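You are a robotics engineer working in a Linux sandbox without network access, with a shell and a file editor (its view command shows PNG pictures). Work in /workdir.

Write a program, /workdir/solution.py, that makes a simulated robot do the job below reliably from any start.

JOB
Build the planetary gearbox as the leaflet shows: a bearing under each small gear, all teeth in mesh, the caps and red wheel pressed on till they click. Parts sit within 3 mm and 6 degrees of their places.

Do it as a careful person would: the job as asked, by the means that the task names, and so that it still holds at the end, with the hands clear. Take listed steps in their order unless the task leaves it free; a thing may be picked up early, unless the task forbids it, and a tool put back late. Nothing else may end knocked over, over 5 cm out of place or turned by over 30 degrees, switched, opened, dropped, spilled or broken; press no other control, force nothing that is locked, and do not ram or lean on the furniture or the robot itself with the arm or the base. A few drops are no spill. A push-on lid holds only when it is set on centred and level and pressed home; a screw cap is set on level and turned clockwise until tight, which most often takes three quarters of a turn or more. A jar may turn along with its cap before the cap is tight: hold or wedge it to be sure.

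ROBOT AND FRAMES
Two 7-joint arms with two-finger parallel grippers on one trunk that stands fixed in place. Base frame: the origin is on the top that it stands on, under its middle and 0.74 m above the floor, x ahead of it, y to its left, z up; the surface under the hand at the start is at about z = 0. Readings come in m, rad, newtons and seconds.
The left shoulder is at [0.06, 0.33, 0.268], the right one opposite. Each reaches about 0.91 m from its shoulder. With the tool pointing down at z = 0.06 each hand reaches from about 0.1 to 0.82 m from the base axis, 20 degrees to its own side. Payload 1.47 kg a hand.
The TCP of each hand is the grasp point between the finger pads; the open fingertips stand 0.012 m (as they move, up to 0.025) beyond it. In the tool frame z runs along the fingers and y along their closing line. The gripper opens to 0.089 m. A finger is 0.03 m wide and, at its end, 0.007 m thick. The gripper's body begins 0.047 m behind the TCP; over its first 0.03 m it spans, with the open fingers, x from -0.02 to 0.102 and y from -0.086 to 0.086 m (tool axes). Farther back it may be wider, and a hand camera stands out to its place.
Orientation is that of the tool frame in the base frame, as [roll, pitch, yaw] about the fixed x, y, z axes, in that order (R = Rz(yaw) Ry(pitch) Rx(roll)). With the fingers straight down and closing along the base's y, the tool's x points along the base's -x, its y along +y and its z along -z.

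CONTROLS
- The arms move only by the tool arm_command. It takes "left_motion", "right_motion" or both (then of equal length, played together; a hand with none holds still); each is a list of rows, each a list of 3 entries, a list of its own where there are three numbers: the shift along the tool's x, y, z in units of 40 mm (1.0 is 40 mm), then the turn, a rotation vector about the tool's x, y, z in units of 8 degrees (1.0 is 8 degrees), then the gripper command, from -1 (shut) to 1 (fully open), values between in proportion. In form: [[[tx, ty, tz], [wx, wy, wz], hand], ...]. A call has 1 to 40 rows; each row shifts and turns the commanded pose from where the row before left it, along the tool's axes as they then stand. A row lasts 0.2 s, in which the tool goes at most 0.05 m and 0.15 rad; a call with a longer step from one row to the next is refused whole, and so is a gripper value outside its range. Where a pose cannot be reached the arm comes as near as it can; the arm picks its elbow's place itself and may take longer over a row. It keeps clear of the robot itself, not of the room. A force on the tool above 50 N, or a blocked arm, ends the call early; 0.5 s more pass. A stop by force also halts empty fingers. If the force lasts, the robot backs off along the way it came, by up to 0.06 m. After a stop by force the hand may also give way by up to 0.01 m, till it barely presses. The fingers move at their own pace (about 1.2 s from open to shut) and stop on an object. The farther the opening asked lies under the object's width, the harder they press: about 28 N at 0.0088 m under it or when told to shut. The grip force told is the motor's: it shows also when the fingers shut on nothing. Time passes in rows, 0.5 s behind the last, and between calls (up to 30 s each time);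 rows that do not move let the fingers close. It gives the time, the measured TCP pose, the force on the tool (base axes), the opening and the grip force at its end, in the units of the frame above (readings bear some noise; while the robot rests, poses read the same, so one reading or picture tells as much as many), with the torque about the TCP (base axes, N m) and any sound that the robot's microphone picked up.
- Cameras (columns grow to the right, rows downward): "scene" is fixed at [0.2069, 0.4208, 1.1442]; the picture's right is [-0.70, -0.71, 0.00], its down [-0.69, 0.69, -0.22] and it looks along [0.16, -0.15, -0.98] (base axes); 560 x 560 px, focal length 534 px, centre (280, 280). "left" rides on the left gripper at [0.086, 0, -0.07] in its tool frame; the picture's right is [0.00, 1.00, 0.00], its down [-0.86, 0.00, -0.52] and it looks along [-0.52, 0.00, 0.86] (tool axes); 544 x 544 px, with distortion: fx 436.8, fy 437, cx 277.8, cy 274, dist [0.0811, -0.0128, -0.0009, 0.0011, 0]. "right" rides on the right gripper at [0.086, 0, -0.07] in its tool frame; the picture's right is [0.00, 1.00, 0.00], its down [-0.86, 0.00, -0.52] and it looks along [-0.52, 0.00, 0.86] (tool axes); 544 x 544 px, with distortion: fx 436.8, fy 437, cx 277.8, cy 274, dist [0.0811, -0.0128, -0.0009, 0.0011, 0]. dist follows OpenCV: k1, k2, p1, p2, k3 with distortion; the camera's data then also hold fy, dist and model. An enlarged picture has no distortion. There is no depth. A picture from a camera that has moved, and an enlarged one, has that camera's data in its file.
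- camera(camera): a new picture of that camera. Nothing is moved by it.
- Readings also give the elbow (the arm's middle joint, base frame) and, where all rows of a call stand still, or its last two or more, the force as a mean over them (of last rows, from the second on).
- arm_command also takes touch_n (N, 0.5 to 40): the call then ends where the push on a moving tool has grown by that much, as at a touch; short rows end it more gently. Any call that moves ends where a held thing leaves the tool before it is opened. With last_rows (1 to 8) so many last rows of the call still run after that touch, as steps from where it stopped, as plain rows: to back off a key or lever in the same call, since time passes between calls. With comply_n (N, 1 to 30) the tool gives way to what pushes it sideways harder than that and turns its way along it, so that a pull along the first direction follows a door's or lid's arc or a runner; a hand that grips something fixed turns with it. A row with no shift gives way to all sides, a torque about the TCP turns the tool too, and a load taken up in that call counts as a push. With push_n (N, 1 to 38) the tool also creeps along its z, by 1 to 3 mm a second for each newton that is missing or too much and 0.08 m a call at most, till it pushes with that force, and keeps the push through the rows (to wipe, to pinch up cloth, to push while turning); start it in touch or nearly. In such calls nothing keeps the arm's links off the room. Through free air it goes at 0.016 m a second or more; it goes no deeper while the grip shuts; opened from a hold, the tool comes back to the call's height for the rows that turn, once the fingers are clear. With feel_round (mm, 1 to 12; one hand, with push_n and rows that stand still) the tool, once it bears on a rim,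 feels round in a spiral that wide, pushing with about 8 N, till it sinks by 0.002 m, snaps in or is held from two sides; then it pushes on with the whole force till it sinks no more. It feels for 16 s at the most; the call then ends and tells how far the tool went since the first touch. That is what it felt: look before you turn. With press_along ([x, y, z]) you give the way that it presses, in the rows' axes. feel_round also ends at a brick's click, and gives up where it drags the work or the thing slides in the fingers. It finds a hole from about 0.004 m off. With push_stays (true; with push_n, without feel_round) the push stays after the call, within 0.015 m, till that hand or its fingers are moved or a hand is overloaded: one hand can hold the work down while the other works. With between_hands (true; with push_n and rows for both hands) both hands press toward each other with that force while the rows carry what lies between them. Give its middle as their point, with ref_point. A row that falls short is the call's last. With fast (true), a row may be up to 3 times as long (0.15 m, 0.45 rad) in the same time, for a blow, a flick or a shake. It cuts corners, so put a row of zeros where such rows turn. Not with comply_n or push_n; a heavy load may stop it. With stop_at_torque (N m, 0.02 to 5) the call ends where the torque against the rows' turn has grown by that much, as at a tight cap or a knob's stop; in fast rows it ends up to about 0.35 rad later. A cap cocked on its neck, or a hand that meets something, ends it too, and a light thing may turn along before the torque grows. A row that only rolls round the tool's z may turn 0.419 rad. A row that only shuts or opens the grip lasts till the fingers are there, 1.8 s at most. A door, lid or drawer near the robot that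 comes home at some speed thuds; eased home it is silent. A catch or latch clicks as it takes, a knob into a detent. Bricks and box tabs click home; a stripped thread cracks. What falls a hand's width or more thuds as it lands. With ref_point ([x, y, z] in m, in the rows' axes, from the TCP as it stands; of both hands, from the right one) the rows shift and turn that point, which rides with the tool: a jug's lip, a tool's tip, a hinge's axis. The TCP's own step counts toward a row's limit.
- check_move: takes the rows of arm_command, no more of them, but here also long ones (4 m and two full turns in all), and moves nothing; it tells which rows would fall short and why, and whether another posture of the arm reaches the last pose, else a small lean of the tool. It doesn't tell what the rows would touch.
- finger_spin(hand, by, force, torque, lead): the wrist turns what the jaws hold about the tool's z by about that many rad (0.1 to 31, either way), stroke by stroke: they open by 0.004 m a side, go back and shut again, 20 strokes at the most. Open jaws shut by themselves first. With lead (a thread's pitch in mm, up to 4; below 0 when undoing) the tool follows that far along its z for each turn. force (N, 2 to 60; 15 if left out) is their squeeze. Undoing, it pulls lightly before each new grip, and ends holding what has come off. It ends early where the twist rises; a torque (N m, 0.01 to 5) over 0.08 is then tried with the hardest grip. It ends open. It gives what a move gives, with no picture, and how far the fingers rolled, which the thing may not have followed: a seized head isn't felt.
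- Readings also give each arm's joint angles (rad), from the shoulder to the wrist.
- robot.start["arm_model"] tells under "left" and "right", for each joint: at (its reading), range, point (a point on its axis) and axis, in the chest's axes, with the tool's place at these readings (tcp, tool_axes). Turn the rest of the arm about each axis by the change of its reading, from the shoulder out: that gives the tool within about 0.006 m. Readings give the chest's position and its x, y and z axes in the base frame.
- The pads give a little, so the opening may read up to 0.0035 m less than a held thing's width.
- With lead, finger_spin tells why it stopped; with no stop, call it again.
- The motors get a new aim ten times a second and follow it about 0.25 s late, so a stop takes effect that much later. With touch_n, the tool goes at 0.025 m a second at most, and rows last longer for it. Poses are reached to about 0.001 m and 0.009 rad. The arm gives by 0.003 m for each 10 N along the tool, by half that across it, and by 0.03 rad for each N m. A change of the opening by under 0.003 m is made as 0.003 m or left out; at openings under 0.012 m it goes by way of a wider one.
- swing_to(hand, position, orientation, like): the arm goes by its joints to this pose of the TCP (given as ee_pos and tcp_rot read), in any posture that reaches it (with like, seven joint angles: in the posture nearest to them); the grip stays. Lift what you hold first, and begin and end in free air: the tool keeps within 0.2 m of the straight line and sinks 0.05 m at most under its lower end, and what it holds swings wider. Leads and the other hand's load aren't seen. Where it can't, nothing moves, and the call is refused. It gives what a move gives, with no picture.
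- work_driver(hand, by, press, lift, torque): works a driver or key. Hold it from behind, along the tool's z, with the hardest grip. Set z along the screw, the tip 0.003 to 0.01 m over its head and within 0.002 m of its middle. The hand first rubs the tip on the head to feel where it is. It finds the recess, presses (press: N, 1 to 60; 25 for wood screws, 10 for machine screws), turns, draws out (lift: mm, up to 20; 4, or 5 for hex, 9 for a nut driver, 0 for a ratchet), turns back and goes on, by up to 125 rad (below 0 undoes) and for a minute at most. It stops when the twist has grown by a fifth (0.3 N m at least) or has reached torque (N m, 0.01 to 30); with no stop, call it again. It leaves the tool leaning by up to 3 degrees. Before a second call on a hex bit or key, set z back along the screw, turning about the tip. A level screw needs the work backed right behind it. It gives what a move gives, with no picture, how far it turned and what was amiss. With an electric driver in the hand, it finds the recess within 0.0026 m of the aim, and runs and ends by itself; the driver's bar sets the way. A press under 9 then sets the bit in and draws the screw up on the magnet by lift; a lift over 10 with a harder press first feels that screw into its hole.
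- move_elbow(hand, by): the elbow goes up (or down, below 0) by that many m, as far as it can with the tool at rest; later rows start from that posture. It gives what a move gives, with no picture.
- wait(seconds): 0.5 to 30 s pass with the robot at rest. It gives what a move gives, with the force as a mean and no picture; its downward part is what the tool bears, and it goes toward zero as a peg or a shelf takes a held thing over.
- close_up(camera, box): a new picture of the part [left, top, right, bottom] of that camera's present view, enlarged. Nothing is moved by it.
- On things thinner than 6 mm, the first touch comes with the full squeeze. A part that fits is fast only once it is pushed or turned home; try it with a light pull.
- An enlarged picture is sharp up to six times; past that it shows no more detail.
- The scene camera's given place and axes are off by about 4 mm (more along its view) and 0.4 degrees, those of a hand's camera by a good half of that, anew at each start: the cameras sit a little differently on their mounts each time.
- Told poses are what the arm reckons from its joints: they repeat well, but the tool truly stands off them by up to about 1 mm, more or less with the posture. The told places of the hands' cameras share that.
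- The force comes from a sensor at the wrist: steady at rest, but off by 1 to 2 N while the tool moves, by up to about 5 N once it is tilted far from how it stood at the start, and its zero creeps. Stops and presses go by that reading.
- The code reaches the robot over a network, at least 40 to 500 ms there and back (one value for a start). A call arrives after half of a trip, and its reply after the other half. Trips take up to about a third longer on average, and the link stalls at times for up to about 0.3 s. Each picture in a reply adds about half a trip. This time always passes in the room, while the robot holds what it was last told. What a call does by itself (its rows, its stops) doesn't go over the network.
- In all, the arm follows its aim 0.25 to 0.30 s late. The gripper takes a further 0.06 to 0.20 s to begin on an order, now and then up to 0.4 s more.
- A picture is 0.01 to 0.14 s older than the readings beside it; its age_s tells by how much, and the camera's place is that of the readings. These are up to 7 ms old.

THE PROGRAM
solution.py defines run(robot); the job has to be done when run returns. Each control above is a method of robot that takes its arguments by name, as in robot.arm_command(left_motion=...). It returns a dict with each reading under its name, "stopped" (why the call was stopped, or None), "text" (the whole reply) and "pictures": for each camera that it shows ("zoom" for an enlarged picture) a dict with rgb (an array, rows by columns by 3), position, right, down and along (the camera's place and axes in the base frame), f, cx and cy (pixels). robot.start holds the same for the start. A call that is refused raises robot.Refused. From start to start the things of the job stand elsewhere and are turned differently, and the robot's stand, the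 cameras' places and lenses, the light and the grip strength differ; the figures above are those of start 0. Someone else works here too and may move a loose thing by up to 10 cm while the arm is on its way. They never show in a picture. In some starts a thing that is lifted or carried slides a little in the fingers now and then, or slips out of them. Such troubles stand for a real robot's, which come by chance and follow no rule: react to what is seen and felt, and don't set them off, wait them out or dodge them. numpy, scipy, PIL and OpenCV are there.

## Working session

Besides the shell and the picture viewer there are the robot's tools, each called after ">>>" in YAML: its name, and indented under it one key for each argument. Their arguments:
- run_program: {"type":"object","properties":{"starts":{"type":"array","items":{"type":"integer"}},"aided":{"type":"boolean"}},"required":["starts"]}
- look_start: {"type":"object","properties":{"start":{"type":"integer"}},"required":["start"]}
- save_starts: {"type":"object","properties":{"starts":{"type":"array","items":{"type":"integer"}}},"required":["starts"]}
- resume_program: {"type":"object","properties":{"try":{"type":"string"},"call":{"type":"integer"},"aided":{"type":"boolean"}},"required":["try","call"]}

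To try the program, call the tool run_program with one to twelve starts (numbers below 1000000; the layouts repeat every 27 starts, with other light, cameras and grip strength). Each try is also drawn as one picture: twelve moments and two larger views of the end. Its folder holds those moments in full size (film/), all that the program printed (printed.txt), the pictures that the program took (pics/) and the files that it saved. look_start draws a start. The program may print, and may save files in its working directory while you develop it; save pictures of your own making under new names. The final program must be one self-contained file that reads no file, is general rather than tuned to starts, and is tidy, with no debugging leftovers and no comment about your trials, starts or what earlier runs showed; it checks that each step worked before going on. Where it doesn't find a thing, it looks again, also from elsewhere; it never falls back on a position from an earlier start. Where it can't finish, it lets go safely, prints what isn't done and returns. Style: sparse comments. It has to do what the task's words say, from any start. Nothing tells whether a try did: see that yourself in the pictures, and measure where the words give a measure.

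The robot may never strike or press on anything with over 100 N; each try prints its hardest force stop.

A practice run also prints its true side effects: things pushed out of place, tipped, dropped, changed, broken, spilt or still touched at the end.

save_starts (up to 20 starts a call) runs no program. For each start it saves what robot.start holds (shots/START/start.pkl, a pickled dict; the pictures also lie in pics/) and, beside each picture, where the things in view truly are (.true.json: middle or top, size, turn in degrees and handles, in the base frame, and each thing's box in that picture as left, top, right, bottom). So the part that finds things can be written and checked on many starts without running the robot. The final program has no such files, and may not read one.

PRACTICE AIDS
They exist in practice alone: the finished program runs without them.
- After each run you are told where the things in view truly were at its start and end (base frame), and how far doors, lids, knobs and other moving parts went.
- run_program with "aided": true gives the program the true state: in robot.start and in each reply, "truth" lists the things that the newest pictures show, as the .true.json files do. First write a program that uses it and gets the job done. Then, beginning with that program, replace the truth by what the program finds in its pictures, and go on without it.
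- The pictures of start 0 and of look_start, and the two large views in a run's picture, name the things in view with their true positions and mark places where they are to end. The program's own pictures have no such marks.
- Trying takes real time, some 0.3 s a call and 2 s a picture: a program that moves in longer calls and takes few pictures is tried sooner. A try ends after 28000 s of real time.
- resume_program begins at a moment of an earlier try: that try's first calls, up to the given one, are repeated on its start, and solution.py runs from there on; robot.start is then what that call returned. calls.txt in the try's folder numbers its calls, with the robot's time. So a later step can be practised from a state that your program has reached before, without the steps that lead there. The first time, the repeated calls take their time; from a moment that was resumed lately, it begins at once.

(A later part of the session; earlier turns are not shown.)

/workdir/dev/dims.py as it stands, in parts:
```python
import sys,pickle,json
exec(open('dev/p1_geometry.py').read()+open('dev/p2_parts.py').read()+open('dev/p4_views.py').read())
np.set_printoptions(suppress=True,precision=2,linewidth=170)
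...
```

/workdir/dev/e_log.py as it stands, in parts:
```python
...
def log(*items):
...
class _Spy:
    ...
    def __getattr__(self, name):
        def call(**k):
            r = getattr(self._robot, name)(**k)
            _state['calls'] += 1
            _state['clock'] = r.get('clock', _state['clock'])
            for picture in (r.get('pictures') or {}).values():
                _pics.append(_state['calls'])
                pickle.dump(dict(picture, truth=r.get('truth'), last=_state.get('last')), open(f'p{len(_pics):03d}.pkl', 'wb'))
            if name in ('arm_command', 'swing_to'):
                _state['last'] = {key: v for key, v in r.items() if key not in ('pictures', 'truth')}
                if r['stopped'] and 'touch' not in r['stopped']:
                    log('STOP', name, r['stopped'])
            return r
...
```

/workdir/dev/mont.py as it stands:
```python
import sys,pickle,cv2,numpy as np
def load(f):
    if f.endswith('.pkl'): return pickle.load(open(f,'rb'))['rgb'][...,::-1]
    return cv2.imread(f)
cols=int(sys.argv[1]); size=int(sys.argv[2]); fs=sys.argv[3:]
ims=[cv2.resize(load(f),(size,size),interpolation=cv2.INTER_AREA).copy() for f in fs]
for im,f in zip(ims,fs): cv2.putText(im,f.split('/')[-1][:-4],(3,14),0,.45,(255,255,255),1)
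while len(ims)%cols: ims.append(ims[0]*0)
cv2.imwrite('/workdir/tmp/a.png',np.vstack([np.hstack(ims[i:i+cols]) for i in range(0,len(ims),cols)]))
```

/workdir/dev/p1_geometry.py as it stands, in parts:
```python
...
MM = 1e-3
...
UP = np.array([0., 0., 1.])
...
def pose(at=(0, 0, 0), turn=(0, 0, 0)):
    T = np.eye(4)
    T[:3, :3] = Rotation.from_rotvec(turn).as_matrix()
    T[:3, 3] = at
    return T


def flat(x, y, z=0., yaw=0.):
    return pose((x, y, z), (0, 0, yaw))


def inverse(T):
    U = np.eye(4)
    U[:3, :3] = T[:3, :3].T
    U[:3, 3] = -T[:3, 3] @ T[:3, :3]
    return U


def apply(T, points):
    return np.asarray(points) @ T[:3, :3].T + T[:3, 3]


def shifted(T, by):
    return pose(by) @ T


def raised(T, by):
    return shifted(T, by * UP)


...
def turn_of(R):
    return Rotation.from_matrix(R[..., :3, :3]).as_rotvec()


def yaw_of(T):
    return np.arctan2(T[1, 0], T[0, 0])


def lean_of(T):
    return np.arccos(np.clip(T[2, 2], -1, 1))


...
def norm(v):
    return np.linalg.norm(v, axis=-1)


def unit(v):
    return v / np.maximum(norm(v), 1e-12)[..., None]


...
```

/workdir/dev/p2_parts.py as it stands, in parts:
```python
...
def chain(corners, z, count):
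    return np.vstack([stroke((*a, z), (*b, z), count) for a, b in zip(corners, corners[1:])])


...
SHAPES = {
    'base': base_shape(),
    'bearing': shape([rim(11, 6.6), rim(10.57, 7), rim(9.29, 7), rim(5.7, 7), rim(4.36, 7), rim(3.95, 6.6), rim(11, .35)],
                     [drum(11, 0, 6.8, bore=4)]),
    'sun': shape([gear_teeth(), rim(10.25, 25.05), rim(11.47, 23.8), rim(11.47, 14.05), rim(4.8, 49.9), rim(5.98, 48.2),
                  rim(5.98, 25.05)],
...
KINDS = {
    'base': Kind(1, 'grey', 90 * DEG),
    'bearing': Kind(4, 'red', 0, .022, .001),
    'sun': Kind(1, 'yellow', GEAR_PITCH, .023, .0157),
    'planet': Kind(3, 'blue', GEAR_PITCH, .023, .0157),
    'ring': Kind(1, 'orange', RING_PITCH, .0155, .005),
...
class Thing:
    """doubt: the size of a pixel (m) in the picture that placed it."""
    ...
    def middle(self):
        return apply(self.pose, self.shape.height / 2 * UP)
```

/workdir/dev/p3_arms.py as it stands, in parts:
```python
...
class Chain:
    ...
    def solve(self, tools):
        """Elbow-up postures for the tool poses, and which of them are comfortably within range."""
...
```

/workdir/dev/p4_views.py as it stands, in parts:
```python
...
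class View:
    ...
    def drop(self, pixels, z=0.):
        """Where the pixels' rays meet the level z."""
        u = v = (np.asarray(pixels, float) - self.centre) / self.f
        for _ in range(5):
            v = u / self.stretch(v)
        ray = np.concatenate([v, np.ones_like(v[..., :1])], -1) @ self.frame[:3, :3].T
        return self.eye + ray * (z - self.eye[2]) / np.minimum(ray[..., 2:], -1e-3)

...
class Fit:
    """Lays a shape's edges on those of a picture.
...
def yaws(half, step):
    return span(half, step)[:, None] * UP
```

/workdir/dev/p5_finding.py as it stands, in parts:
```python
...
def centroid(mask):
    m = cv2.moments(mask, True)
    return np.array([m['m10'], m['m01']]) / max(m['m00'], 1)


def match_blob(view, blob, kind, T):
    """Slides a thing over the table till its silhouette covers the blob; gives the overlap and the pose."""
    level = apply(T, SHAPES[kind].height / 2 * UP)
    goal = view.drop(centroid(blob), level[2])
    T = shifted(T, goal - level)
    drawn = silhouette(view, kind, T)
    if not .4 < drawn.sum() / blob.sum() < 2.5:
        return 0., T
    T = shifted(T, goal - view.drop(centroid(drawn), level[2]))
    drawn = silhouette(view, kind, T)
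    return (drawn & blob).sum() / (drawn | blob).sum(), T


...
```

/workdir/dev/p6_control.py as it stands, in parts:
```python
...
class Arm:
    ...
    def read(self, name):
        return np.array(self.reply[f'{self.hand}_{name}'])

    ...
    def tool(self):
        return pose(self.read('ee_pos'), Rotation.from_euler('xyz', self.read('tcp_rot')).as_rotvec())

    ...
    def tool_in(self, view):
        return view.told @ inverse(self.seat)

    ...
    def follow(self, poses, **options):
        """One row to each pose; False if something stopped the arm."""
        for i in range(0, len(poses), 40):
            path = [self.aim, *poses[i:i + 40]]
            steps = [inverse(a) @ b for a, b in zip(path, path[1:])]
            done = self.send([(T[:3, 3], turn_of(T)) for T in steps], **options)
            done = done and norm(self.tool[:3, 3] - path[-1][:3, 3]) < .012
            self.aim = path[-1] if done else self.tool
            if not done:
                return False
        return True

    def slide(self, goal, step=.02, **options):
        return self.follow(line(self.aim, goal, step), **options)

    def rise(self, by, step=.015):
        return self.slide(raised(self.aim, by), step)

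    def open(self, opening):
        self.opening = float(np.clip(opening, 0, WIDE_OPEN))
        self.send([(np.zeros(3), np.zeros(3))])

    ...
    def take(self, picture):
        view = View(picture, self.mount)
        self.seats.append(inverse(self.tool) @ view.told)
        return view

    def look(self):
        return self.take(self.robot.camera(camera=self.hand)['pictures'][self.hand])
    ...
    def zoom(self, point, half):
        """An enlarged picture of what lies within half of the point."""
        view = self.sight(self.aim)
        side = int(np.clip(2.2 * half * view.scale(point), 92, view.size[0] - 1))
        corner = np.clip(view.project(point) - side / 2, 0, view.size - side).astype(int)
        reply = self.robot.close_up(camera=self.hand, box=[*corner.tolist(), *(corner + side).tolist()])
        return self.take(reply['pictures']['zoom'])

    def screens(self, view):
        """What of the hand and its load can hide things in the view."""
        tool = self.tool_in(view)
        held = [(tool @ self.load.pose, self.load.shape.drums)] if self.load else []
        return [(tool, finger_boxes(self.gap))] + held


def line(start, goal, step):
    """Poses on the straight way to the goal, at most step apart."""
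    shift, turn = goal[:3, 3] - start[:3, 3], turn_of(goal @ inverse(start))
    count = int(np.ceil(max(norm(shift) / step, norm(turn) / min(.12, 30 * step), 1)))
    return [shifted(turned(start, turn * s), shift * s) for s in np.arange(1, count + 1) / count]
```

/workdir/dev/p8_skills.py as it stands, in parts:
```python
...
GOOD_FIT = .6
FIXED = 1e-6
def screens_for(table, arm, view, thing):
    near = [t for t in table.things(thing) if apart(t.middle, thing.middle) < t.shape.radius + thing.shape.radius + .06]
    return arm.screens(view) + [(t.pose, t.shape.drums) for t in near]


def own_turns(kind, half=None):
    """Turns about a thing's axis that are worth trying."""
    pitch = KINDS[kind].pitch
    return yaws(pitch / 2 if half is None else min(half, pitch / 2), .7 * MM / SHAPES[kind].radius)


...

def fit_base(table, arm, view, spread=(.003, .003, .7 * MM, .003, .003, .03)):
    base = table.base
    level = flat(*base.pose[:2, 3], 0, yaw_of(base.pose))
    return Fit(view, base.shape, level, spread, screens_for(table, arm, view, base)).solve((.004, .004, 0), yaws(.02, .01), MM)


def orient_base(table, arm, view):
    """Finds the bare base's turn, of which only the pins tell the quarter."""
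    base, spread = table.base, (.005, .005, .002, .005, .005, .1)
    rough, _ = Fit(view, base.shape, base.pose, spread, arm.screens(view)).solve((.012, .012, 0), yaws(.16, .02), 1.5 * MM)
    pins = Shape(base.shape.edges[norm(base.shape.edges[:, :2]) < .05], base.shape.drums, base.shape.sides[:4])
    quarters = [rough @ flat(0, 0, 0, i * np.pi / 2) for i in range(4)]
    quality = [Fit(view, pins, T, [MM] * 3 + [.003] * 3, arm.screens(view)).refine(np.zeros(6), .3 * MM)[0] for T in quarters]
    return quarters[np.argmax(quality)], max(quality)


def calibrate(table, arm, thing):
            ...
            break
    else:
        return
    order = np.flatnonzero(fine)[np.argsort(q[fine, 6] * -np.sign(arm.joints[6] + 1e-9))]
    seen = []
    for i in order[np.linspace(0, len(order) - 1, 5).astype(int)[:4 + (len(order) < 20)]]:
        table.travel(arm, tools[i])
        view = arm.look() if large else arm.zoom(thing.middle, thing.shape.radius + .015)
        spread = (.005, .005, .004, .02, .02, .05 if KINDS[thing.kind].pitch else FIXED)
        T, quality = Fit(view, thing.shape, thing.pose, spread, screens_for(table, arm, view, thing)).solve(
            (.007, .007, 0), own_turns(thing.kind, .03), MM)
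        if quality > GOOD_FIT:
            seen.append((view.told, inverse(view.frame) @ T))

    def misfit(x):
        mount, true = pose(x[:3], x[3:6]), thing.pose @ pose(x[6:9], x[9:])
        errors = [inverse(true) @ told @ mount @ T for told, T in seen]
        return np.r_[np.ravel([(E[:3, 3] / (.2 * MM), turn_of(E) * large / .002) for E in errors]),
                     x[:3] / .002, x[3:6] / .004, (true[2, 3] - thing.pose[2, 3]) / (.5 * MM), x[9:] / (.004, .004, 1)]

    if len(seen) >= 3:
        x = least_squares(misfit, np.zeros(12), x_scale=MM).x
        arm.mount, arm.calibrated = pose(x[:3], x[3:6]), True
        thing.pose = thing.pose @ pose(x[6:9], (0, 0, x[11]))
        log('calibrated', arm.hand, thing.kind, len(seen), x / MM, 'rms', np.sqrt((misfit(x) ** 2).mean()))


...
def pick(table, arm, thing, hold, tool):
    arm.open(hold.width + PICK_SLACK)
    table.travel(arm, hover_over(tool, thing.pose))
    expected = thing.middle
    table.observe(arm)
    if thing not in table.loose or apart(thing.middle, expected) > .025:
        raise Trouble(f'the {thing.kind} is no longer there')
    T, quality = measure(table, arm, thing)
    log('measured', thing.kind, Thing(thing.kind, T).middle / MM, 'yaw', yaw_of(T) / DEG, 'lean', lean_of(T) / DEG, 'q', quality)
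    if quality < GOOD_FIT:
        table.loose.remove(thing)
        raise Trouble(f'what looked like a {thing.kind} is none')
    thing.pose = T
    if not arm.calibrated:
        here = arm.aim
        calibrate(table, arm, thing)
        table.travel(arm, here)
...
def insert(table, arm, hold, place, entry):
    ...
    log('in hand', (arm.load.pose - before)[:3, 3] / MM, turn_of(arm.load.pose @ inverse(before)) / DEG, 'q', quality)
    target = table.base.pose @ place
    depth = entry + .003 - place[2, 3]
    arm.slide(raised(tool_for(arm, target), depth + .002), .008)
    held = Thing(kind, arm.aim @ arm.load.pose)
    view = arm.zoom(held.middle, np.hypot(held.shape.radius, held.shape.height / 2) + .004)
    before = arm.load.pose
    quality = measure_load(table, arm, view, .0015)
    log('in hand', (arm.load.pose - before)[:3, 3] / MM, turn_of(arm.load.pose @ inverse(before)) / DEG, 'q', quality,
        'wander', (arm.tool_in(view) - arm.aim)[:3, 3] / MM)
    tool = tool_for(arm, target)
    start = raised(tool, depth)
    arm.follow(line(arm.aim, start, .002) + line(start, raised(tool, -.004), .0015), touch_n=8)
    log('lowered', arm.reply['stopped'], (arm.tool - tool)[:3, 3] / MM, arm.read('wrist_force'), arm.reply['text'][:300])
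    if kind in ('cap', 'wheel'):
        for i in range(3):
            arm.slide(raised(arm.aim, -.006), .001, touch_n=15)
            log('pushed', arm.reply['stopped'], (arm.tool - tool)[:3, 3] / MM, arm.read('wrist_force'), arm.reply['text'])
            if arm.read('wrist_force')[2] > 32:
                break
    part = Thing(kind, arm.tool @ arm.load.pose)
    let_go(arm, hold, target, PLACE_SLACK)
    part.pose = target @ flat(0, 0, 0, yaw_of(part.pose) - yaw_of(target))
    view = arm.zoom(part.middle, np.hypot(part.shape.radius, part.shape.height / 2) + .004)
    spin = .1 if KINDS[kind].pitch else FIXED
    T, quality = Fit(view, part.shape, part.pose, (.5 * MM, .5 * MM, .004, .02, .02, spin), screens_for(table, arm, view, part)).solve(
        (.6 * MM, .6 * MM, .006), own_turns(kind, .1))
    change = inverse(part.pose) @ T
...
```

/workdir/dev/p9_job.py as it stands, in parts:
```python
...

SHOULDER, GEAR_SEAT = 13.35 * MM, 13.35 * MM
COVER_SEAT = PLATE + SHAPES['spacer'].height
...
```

View /workdir/tmp/a.png

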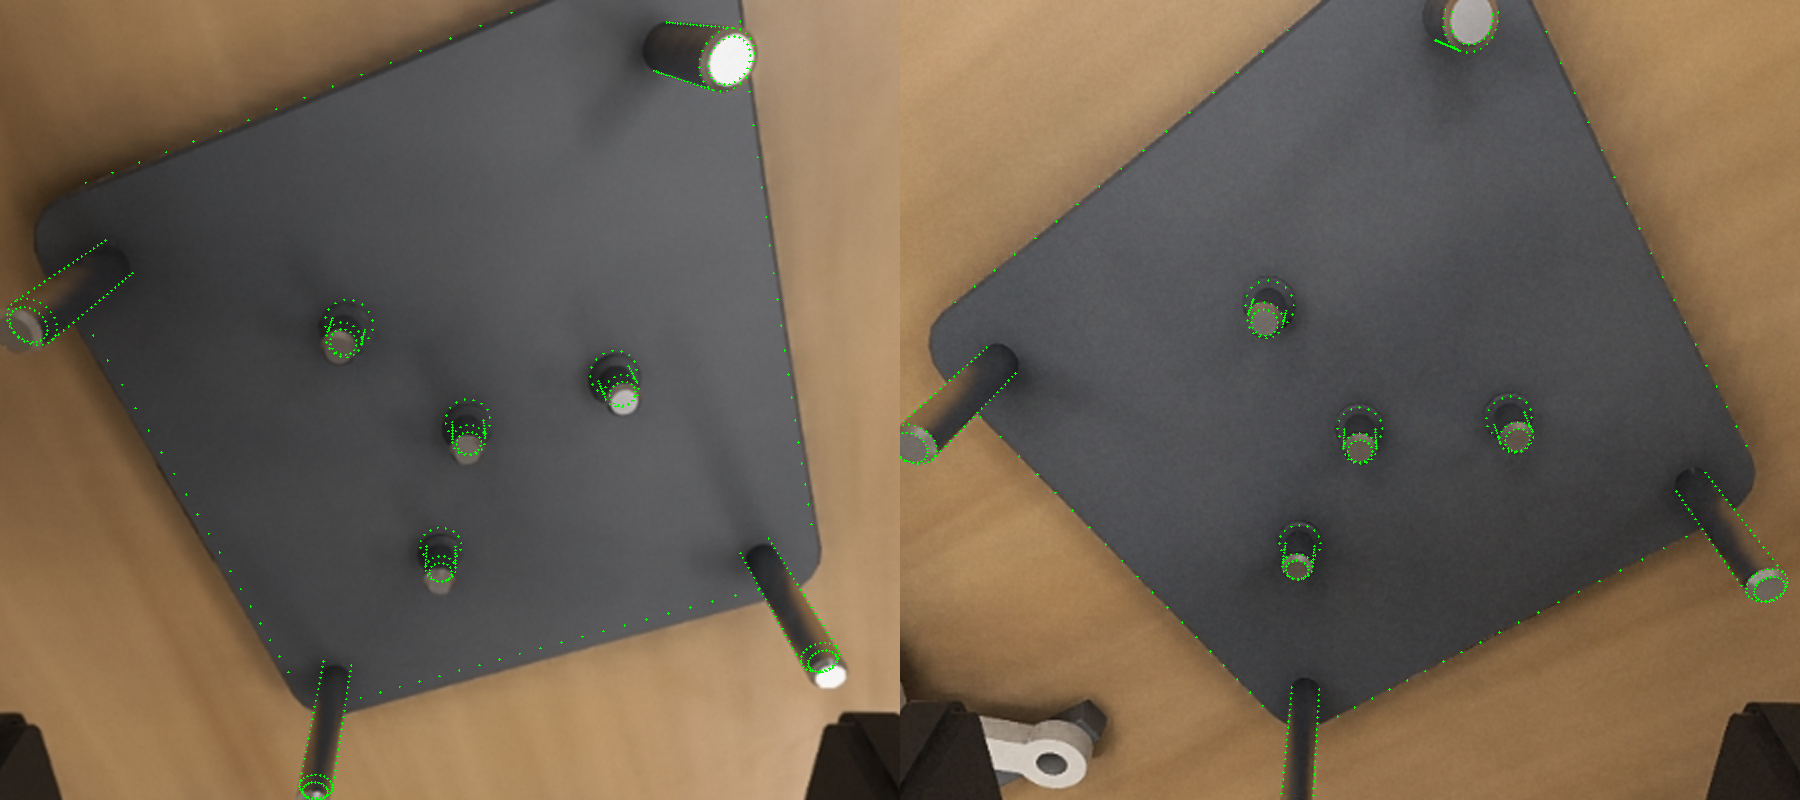

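```bash
cd /workdir; python dev/mont.py 3 544 runs/010_start22/p0{43,44,47,48,49,53}.pkl
```

```text
(no output)
```

View /workdir/tmp/a.png

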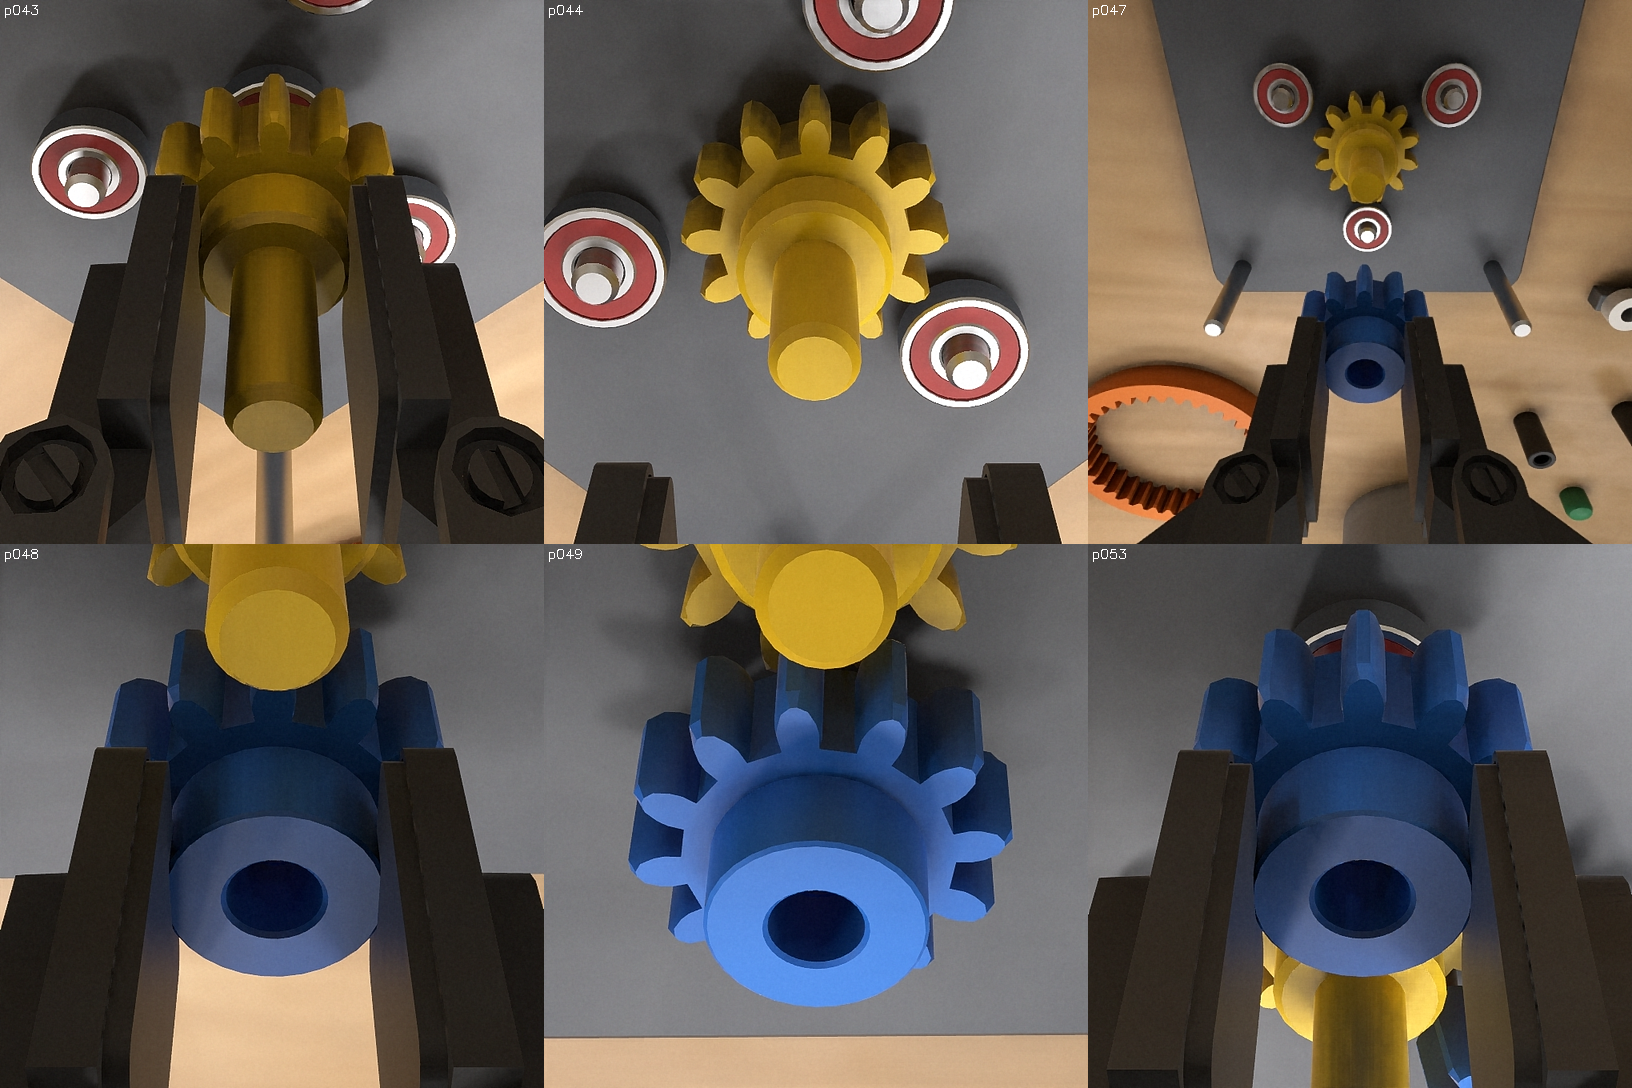

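```bash
cd /workdir; python - <<'EOF'
s=open('dev/p6_control.py').read()
s=s.replace('''            self.aim = path[-1] if done else self.tool
            if not done:
                return False
        return True
''','''            self.aim = path[-1]
            if not done:
                self.aim = self.reached(path)
                return False
        return True

    def reached(self, path):
        """After a stop the arm's aim lies on its path, as far along as the tool got."""
        poses = np.array([T for a, b in zip(path, path[1:]) for T in line(a, b, .0004)])
        off = norm(poses[:, :3, 3] - self.tool[:3, 3]) + .05 * norm(turn_of(poses @ inverse(self.tool)))
        return poses[off.argmin()] if off.min() < .004 else self.tool
''')
s=s.replace('''        self.seats.append(inverse(self.tool) @ view.told)
''','''        self.seats.append(inverse(self.tool) @ view.told)
        out = unit((self.aim[:3, 3] - self.chain.shoulder) * (1, 1, 0))
        log('   wander', np.array([out, np.cross(UP, out), UP]) @ (self.tool_in(view) - self.aim)[:3, 3] / MM, turn_of(self.tool_in(view) @ inverse(self.aim)) / MM)
''')
open('dev/p6_control.py','w').write(s)
s=open('dev/p8_skills.py').read()
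s=s.replace('''base, spread = table.base, (.005, .005, .002, .005, .005, .1)
    rough, _ = Fit(view, base.shape, base.pose, spread, arm.screens(view)).solve((.012, .012, 0), yaws(.16, .02), 1.5 * MM)''','''base, spread = table.base, (.01, .01, .01, .01, .01, .1)
    rough, _ = Fit(view, base.shape, base.pose, spread, arm.screens(view)).solve((.014, .014, .01), yaws(.15, .025), 2 * MM, 6)''')
s=s.replace("    return quarters[np.argmax(quality)], max(quality)","    return level(quarters[np.argmax(quality)]), max(quality)")
s=s.replace("    level = flat(*base.pose[:2, 3], 0, yaw_of(base.pose))\n    return Fit(view, base.shape, level, spread, screens_for(table, arm, view, base)).solve((.004, .004, 0), yaws(.02, .01), MM)",
"    fit = Fit(view, base.shape, level(base.pose), spread, screens_for(table, arm, view, base))\n    return fit.solve((.004, .004, .002), yaws(.02, .01), MM, 4)")
s=s.replace("spread=(.003, .003, .7 * MM, .003, .003, .03)","spread=(.003, .003, .0015, .004, .004, .03)")
s=s.replace('''        spread = (.005, .005, .004, .02, .02, .05 if KINDS[thing.kind].pitch else FIXED)''','''        spread = (.01, .01, .01, .01, .01, .05 if KINDS[thing.kind].pitch else FIXED)''')
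s=s.replace("(.007, .007, 0), own_turns(thing.kind, .03), MM)\n        if quality > GOOD_FIT:","(.012, .012, .012), yaws(.03, .015) * bool(KINDS[thing.kind].pitch), 1.5 * MM, 6)\n        log('  calib', T[:3, 3] / MM, quality)\n        if quality > GOOD_FIT + .1:")
s=s.replace("x[:3] / .002, x[3:6] / .004,","x[:3] / (.0025, .0025, .005), x[3:6] / .004,")
s=s.replace("thing.pose = thing.pose @ pose(x[6:9], (0, 0, x[11]))","thing.pose = thing.pose @ flat(*x[6:8], 0, x[11])")
s=s.replace("""    log('lowered', arm.reply['stopped'], (arm.tool - tool)[:3, 3] / MM, arm.read('wrist_force'), arm.reply['text'][:300])
""","""    log('lowered', str(arm.reply['stopped'])[:18], (arm.tool - tool)[:3, 3] / MM, arm.read('wrist_force'))
    if (arm.tool - tool)[2, 3] > .003 and kind not in ('cap', 'wheel'):
        arm.zoom(held.middle, .04)
        for i in range(3):
            arm.slide(raised(tool, -.004), .001, touch_n=12)
            log('JAM pushed', (arm.tool - tool)[:3, 3] / MM, arm.read('wrist_force'), arm.read('wrist_torque'))
        arm.zoom(held.middle, .04)
""")
s=s.replace("""log('pushed', arm.reply['stopped'], (arm.tool - tool)[:3, 3] / MM, arm.read('wrist_force'), arm.reply['text'])
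            if arm.read('wrist_force')[2] > 32:
                break""","""log('pushed', str(arm.reply['stopped'])[:18], (arm.tool - tool)[:3, 3] / MM, arm.read('wrist_force'), sorted(set(arm.reply) - set(table.robot.start)), [l for l in arm.reply['text'].splitlines() if not l.startswith(('left', 'right', 'chest'))])""")
s=s.replace("arm.slide(raised(arm.aim, -.006), .001, touch_n=15)","arm.slide(raised(arm.aim, -.02), .001, touch_n=15 + 10 * i)")
s=s.replace("""'q', quality,
        'wander', (arm.tool_in(view) - arm.aim)[:3, 3] / MM)""","'q', quality)")
open('dev/p8_skills.py','w').write(s)
s=open('dev/p1_geometry.py').read()
s=s.replace('''def lean_of(T):''','''def level(T, z=0.):
    return flat(*T[:2, 3], z, yaw_of(T))


def lean_of(T):''')
open('dev/p1_geometry.py','w').write(s)
s=open('dev/p5_finding.py').read()
s=s.replace('''    level = apply(T, SHAPES[kind].height / 2 * UP)
    goal = view.drop(centroid(blob), level[2])
    T = shifted(T, goal - level)''','''    middle = Thing(kind, T).middle
    goal = view.drop(centroid(blob), middle[2])
    T = shifted(T, goal - middle)''').replace("view.drop(centroid(drawn), level[2])","view.drop(centroid(drawn), middle[2])")
open('dev/p5_finding.py','w').write(s)
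s=open('dev/p9_job.py').read()
s=s.replace("13.35 * MM, 13.35 * MM","14 * MM, 14.3 * MM")
open('dev/p9_job.py','w').write(s)
s=open('dev/e_log.py').read()
s=s.replace("'touch' not in r['stopped']","'as much as was asked' not in r['stopped']")
open('dev/e_log.py','w').write(s)
EOF
dev/build.sh dev/e_log.py
```

```text
1607 solution.py
```

>>> run_program:
  starts: [22,21,13]
  aided: true

```text
start 22: the program ran to its end; ended at 758 s after 422 calls; force stops 1, the hardest at 50 N; side effects: none; picture: runs/011_start22/film.png
truly, at the start (base frame, m): gearbox base middle [0.293, 0.053, 0.03], turned 94.0 degrees; ball bearing middle [0.394, 0.35, 0.016], turned -114.0 degrees; ball bearing middle [0.378, 0.313, 0.016], turned -114.0 degrees; ball bearing middle [0.362, 0.276, 0.016], turned -114.0 degrees; ball bearing middle [0.346, 0.24, 0.016], turned -114.0 degrees; sun gear middle [0.369, 0.448, 0.025], turned -76.0 degrees; planet gear middle [0.26, 0.322, 0.013], turned -176.0 degrees; planet gear middle [0.473, 0.353, 0.013], turned 68.0 degrees; planet gear middle [0.283, 0.435, 0.013], turned 29.0 degrees; ring gear middle [0.085, 0.161, 0.008], turned 89.0 degrees; spacer middle [0.121, -0.061, 0.015], turned -65.0 degrees; spacer middle [0.422, -0.242, 0.015], turned -40.0 degrees; spacer middle [0.249, -0.268, 0.015], turned -143.0 degrees; spacer middle [0.136, -0.118, 0.015], turned 153.0 degrees; cover frame middle [0.28, -0.14, 0.014], turned -90.0 degrees; locking cap middle [0.424, -0.131, 0.008], turned -107.0 degrees
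truly, at the end (base frame, m): gearbox base middle [0.293, 0.054, 0.03], turned 94.0 degrees; sun gear middle [0.294, 0.054, 0.039], turned -132.0 degrees; planet gear middle [0.309, 0.087, 0.027], turned -174.0 degrees; planet gear middle [0.257, 0.051, 0.027], turned 65.0 degrees; planet gear middle [0.313, 0.024, 0.027], turned -55.0 degrees; ring gear middle [0.293, 0.054, 0.02], turned 110.0 degrees; spacer middle [0.358, -0.002, 0.027], turned -30.0 degrees; spacer middle [0.229, 0.109, 0.027], turned 75.0 degrees; spacer middle [0.238, -0.01, 0.027], turned 162.0 degrees; spacer middle [0.348, 0.118, 0.027], turned -178.0 degrees; cover frame middle [0.294, 0.054, 0.045], turned -86.0 degrees; locking cap middle [0.358, -0.001, 0.058], turned 62.0 degrees; locking cap middle [0.364, 0.209, 0.008], turned -15.0 degrees; locking cap middle [0.229, 0.109, 0.059], turned -66.0 degrees; locking cap middle [0.245, 0.003, 0.058], turned -24.0 degrees; drive wheel middle [0.294, 0.054, 0.061], turned 126.0 degrees
223 TROUBLE the spacer is not between the fingers
226 TROUBLE the spacer is no longer there

start 21: the program ran to its end; ended at 833 s after 408 calls; force stops 1, the hardest at 52 N; side effects: none; picture: runs/011_start21/film.png
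truly, at the start (base frame, m): gearbox base middle [0.378, 0.188, 0.03], turned -135.0 degrees; ball bearing middle [0.633, 0.322, 0.016], turned -118.0 degrees; ball bearing middle [0.614, 0.287, 0.016], turned -118.0 degrees; ball bearing middle [0.596, 0.252, 0.016], turned -118.0 degrees; ball bearing middle [0.577, 0.216, 0.016], turned -118.0 degrees; sun gear middle [0.484, 0.109, 0.025], turned 77.0 degrees; planet gear middle [0.772, 0.447, 0.013], turned 122.0 degrees; planet gear middle [0.423, 0.356, 0.013], turned 117.0 degrees; planet gear middle [0.58, 0.573, 0.013], turned 54.0 degrees; ring gear middle [0.56, 0.415, 0.008], turned 54.0 degrees; spacer middle [0.41, 0.047, 0.015], turned 80.0 degrees; spacer middle [0.38, -0.004, 0.015], turned -105.0 degrees; spacer middle [0.326, -0.23, 0.015], turned -90.0 degrees; cover frame middle [0.255, 0.03, 0.014], turned -141.0 degrees; locking cap middle [0.174, 0.231, 0.008], turned -22.0 degrees; locking cap middle [0.169, -0.144, 0.008], turned 134.0 degrees
truly, at the end (base frame, m): gearbox base middle [0.383, 0.186, 0.03], turned -135.0 degrees; sun gear middle [0.383, 0.186, 0.039], turned 95.0 degrees; planet gear middle [0.348, 0.177, 0.027], turned 128.0 degrees; planet gear middle [0.41, 0.16, 0.028], turned 71.0 degrees; planet gear middle [0.392, 0.221, 0.027], turned -78.0 degrees; ring gear middle [0.387, 0.185, 0.033], turned 83.0 degrees; spacer middle [0.468, 0.187, 0.027], turned 25.0 degrees; spacer middle [0.384, 0.101, 0.027], turned -18.0 degrees; spacer middle [0.382, 0.271, 0.027], turned -66.0 degrees; spacer middle [0.298, 0.186, 0.027], turned -159.0 degrees; cover frame middle [0.383, 0.187, 0.048], turned -45.0 degrees; locking cap middle [0.383, 0.271, 0.059], turned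 38.0 degrees; locking cap middle [0.298, 0.186, 0.06], turned -6.0 degrees; locking cap middle [0.384, 0.102, 0.062], turned 25.0 degrees; locking cap middle [0.551, 0.259, 0.009], turned -57.0 degrees; drive wheel middle [0.383, 0.186, 0.061], turned 95.0 degrees

start 13: the program ran to its end; ended at 378 s after 182 calls; force stops 0; side effects: none; picture: runs/011_start13/film.png
truly, at the start (base frame, m): gearbox base middle [0.325, -0.104, 0.03], turned -149.0 degrees; ball bearing middle [0.217, 0.13, 0.016], turned -51.0 degrees; ball bearing middle [0.242, 0.099, 0.016], turned -51.0 degrees; ball bearing middle [0.267, 0.068, 0.016], turned -51.0 degrees; ball bearing middle [0.292, 0.037, 0.016], turned -51.0 degrees; sun gear middle [0.068, -0.073, 0.025], turned -31.0 degrees; planet gear middle [0.048, 0.155, 0.013], turned 84.0 degrees; planet gear middle [0.174, 0.193, 0.013], turned 2.0 degrees; planet gear middle [0.179, -0.171, 0.013], turned 148.0 degrees; ring gear middle [0.169, -0.006, 0.008], turned -41.0 degrees; spacer middle [0.387, -0.417, 0.015], turned 64.0 degrees; spacer middle [0.429, -0.029, 0.015], turned 90.0 degrees; spacer middle [0.663, -0.344, 0.015], turned -161.0 degrees; spacer middle [0.351, -0.441, 0.015], turned 155.0 degrees; cover frame middle [0.472, -0.259, 0.014], turned -63.0 degrees; locking cap middle [0.291, -0.441, 0.008], turned -158.0 degrees
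truly, at the end (base frame, m): gearbox base middle [0.326, -0.104, 0.03], turned -149.0 degrees; ball bearing middle [0.29, -0.105, 0.018], turned -20.0 degrees; ball bearing middle [0.343, -0.073, 0.018], turned -112.0 degrees; ball bearing middle [0.344, -0.135, 0.018], turned -65.0 degrees; sun gear middle [0.326, -0.105, 0.039], turned 17.0 degrees; planet gear middle [0.048, 0.155, 0.013], turned 84.0 degrees; planet gear middle [0.343, -0.073, 0.027], turned 0.0 degrees; planet gear middle [0.345, -0.136, 0.027], turned -178.0 degrees; ring gear middle [0.169, -0.006, 0.008], turned -41.0 degrees; spacer middle [0.387, -0.417, 0.015], turned 64.0 degrees; spacer middle [0.429, -0.029, 0.015], turned 90.0 degrees; spacer middle [0.351, -0.441, 0.015], turned 155.0 degrees; cover frame middle [0.472, -0.259, 0.014], turned -63.0 degrees; locking cap middle [0.291, -0.441, 0.008], turned -158.0 degrees; locking cap middle [0.484, -0.437, 0.008], turned -71.0 degrees; locking cap middle [0.518, -0.398, 0.008], turned -134.0 degrees
172 TROUBLE the right arm cannot go there: it found no way there; nothing moved
174 TROUBLE the right arm cannot go there: it found no way there; nothing moved
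176 TROUBLE the right arm cannot go there: it found no way there; nothing moved
178 TROUBLE the right arm cannot go there: it found no way there; nothing moved
```

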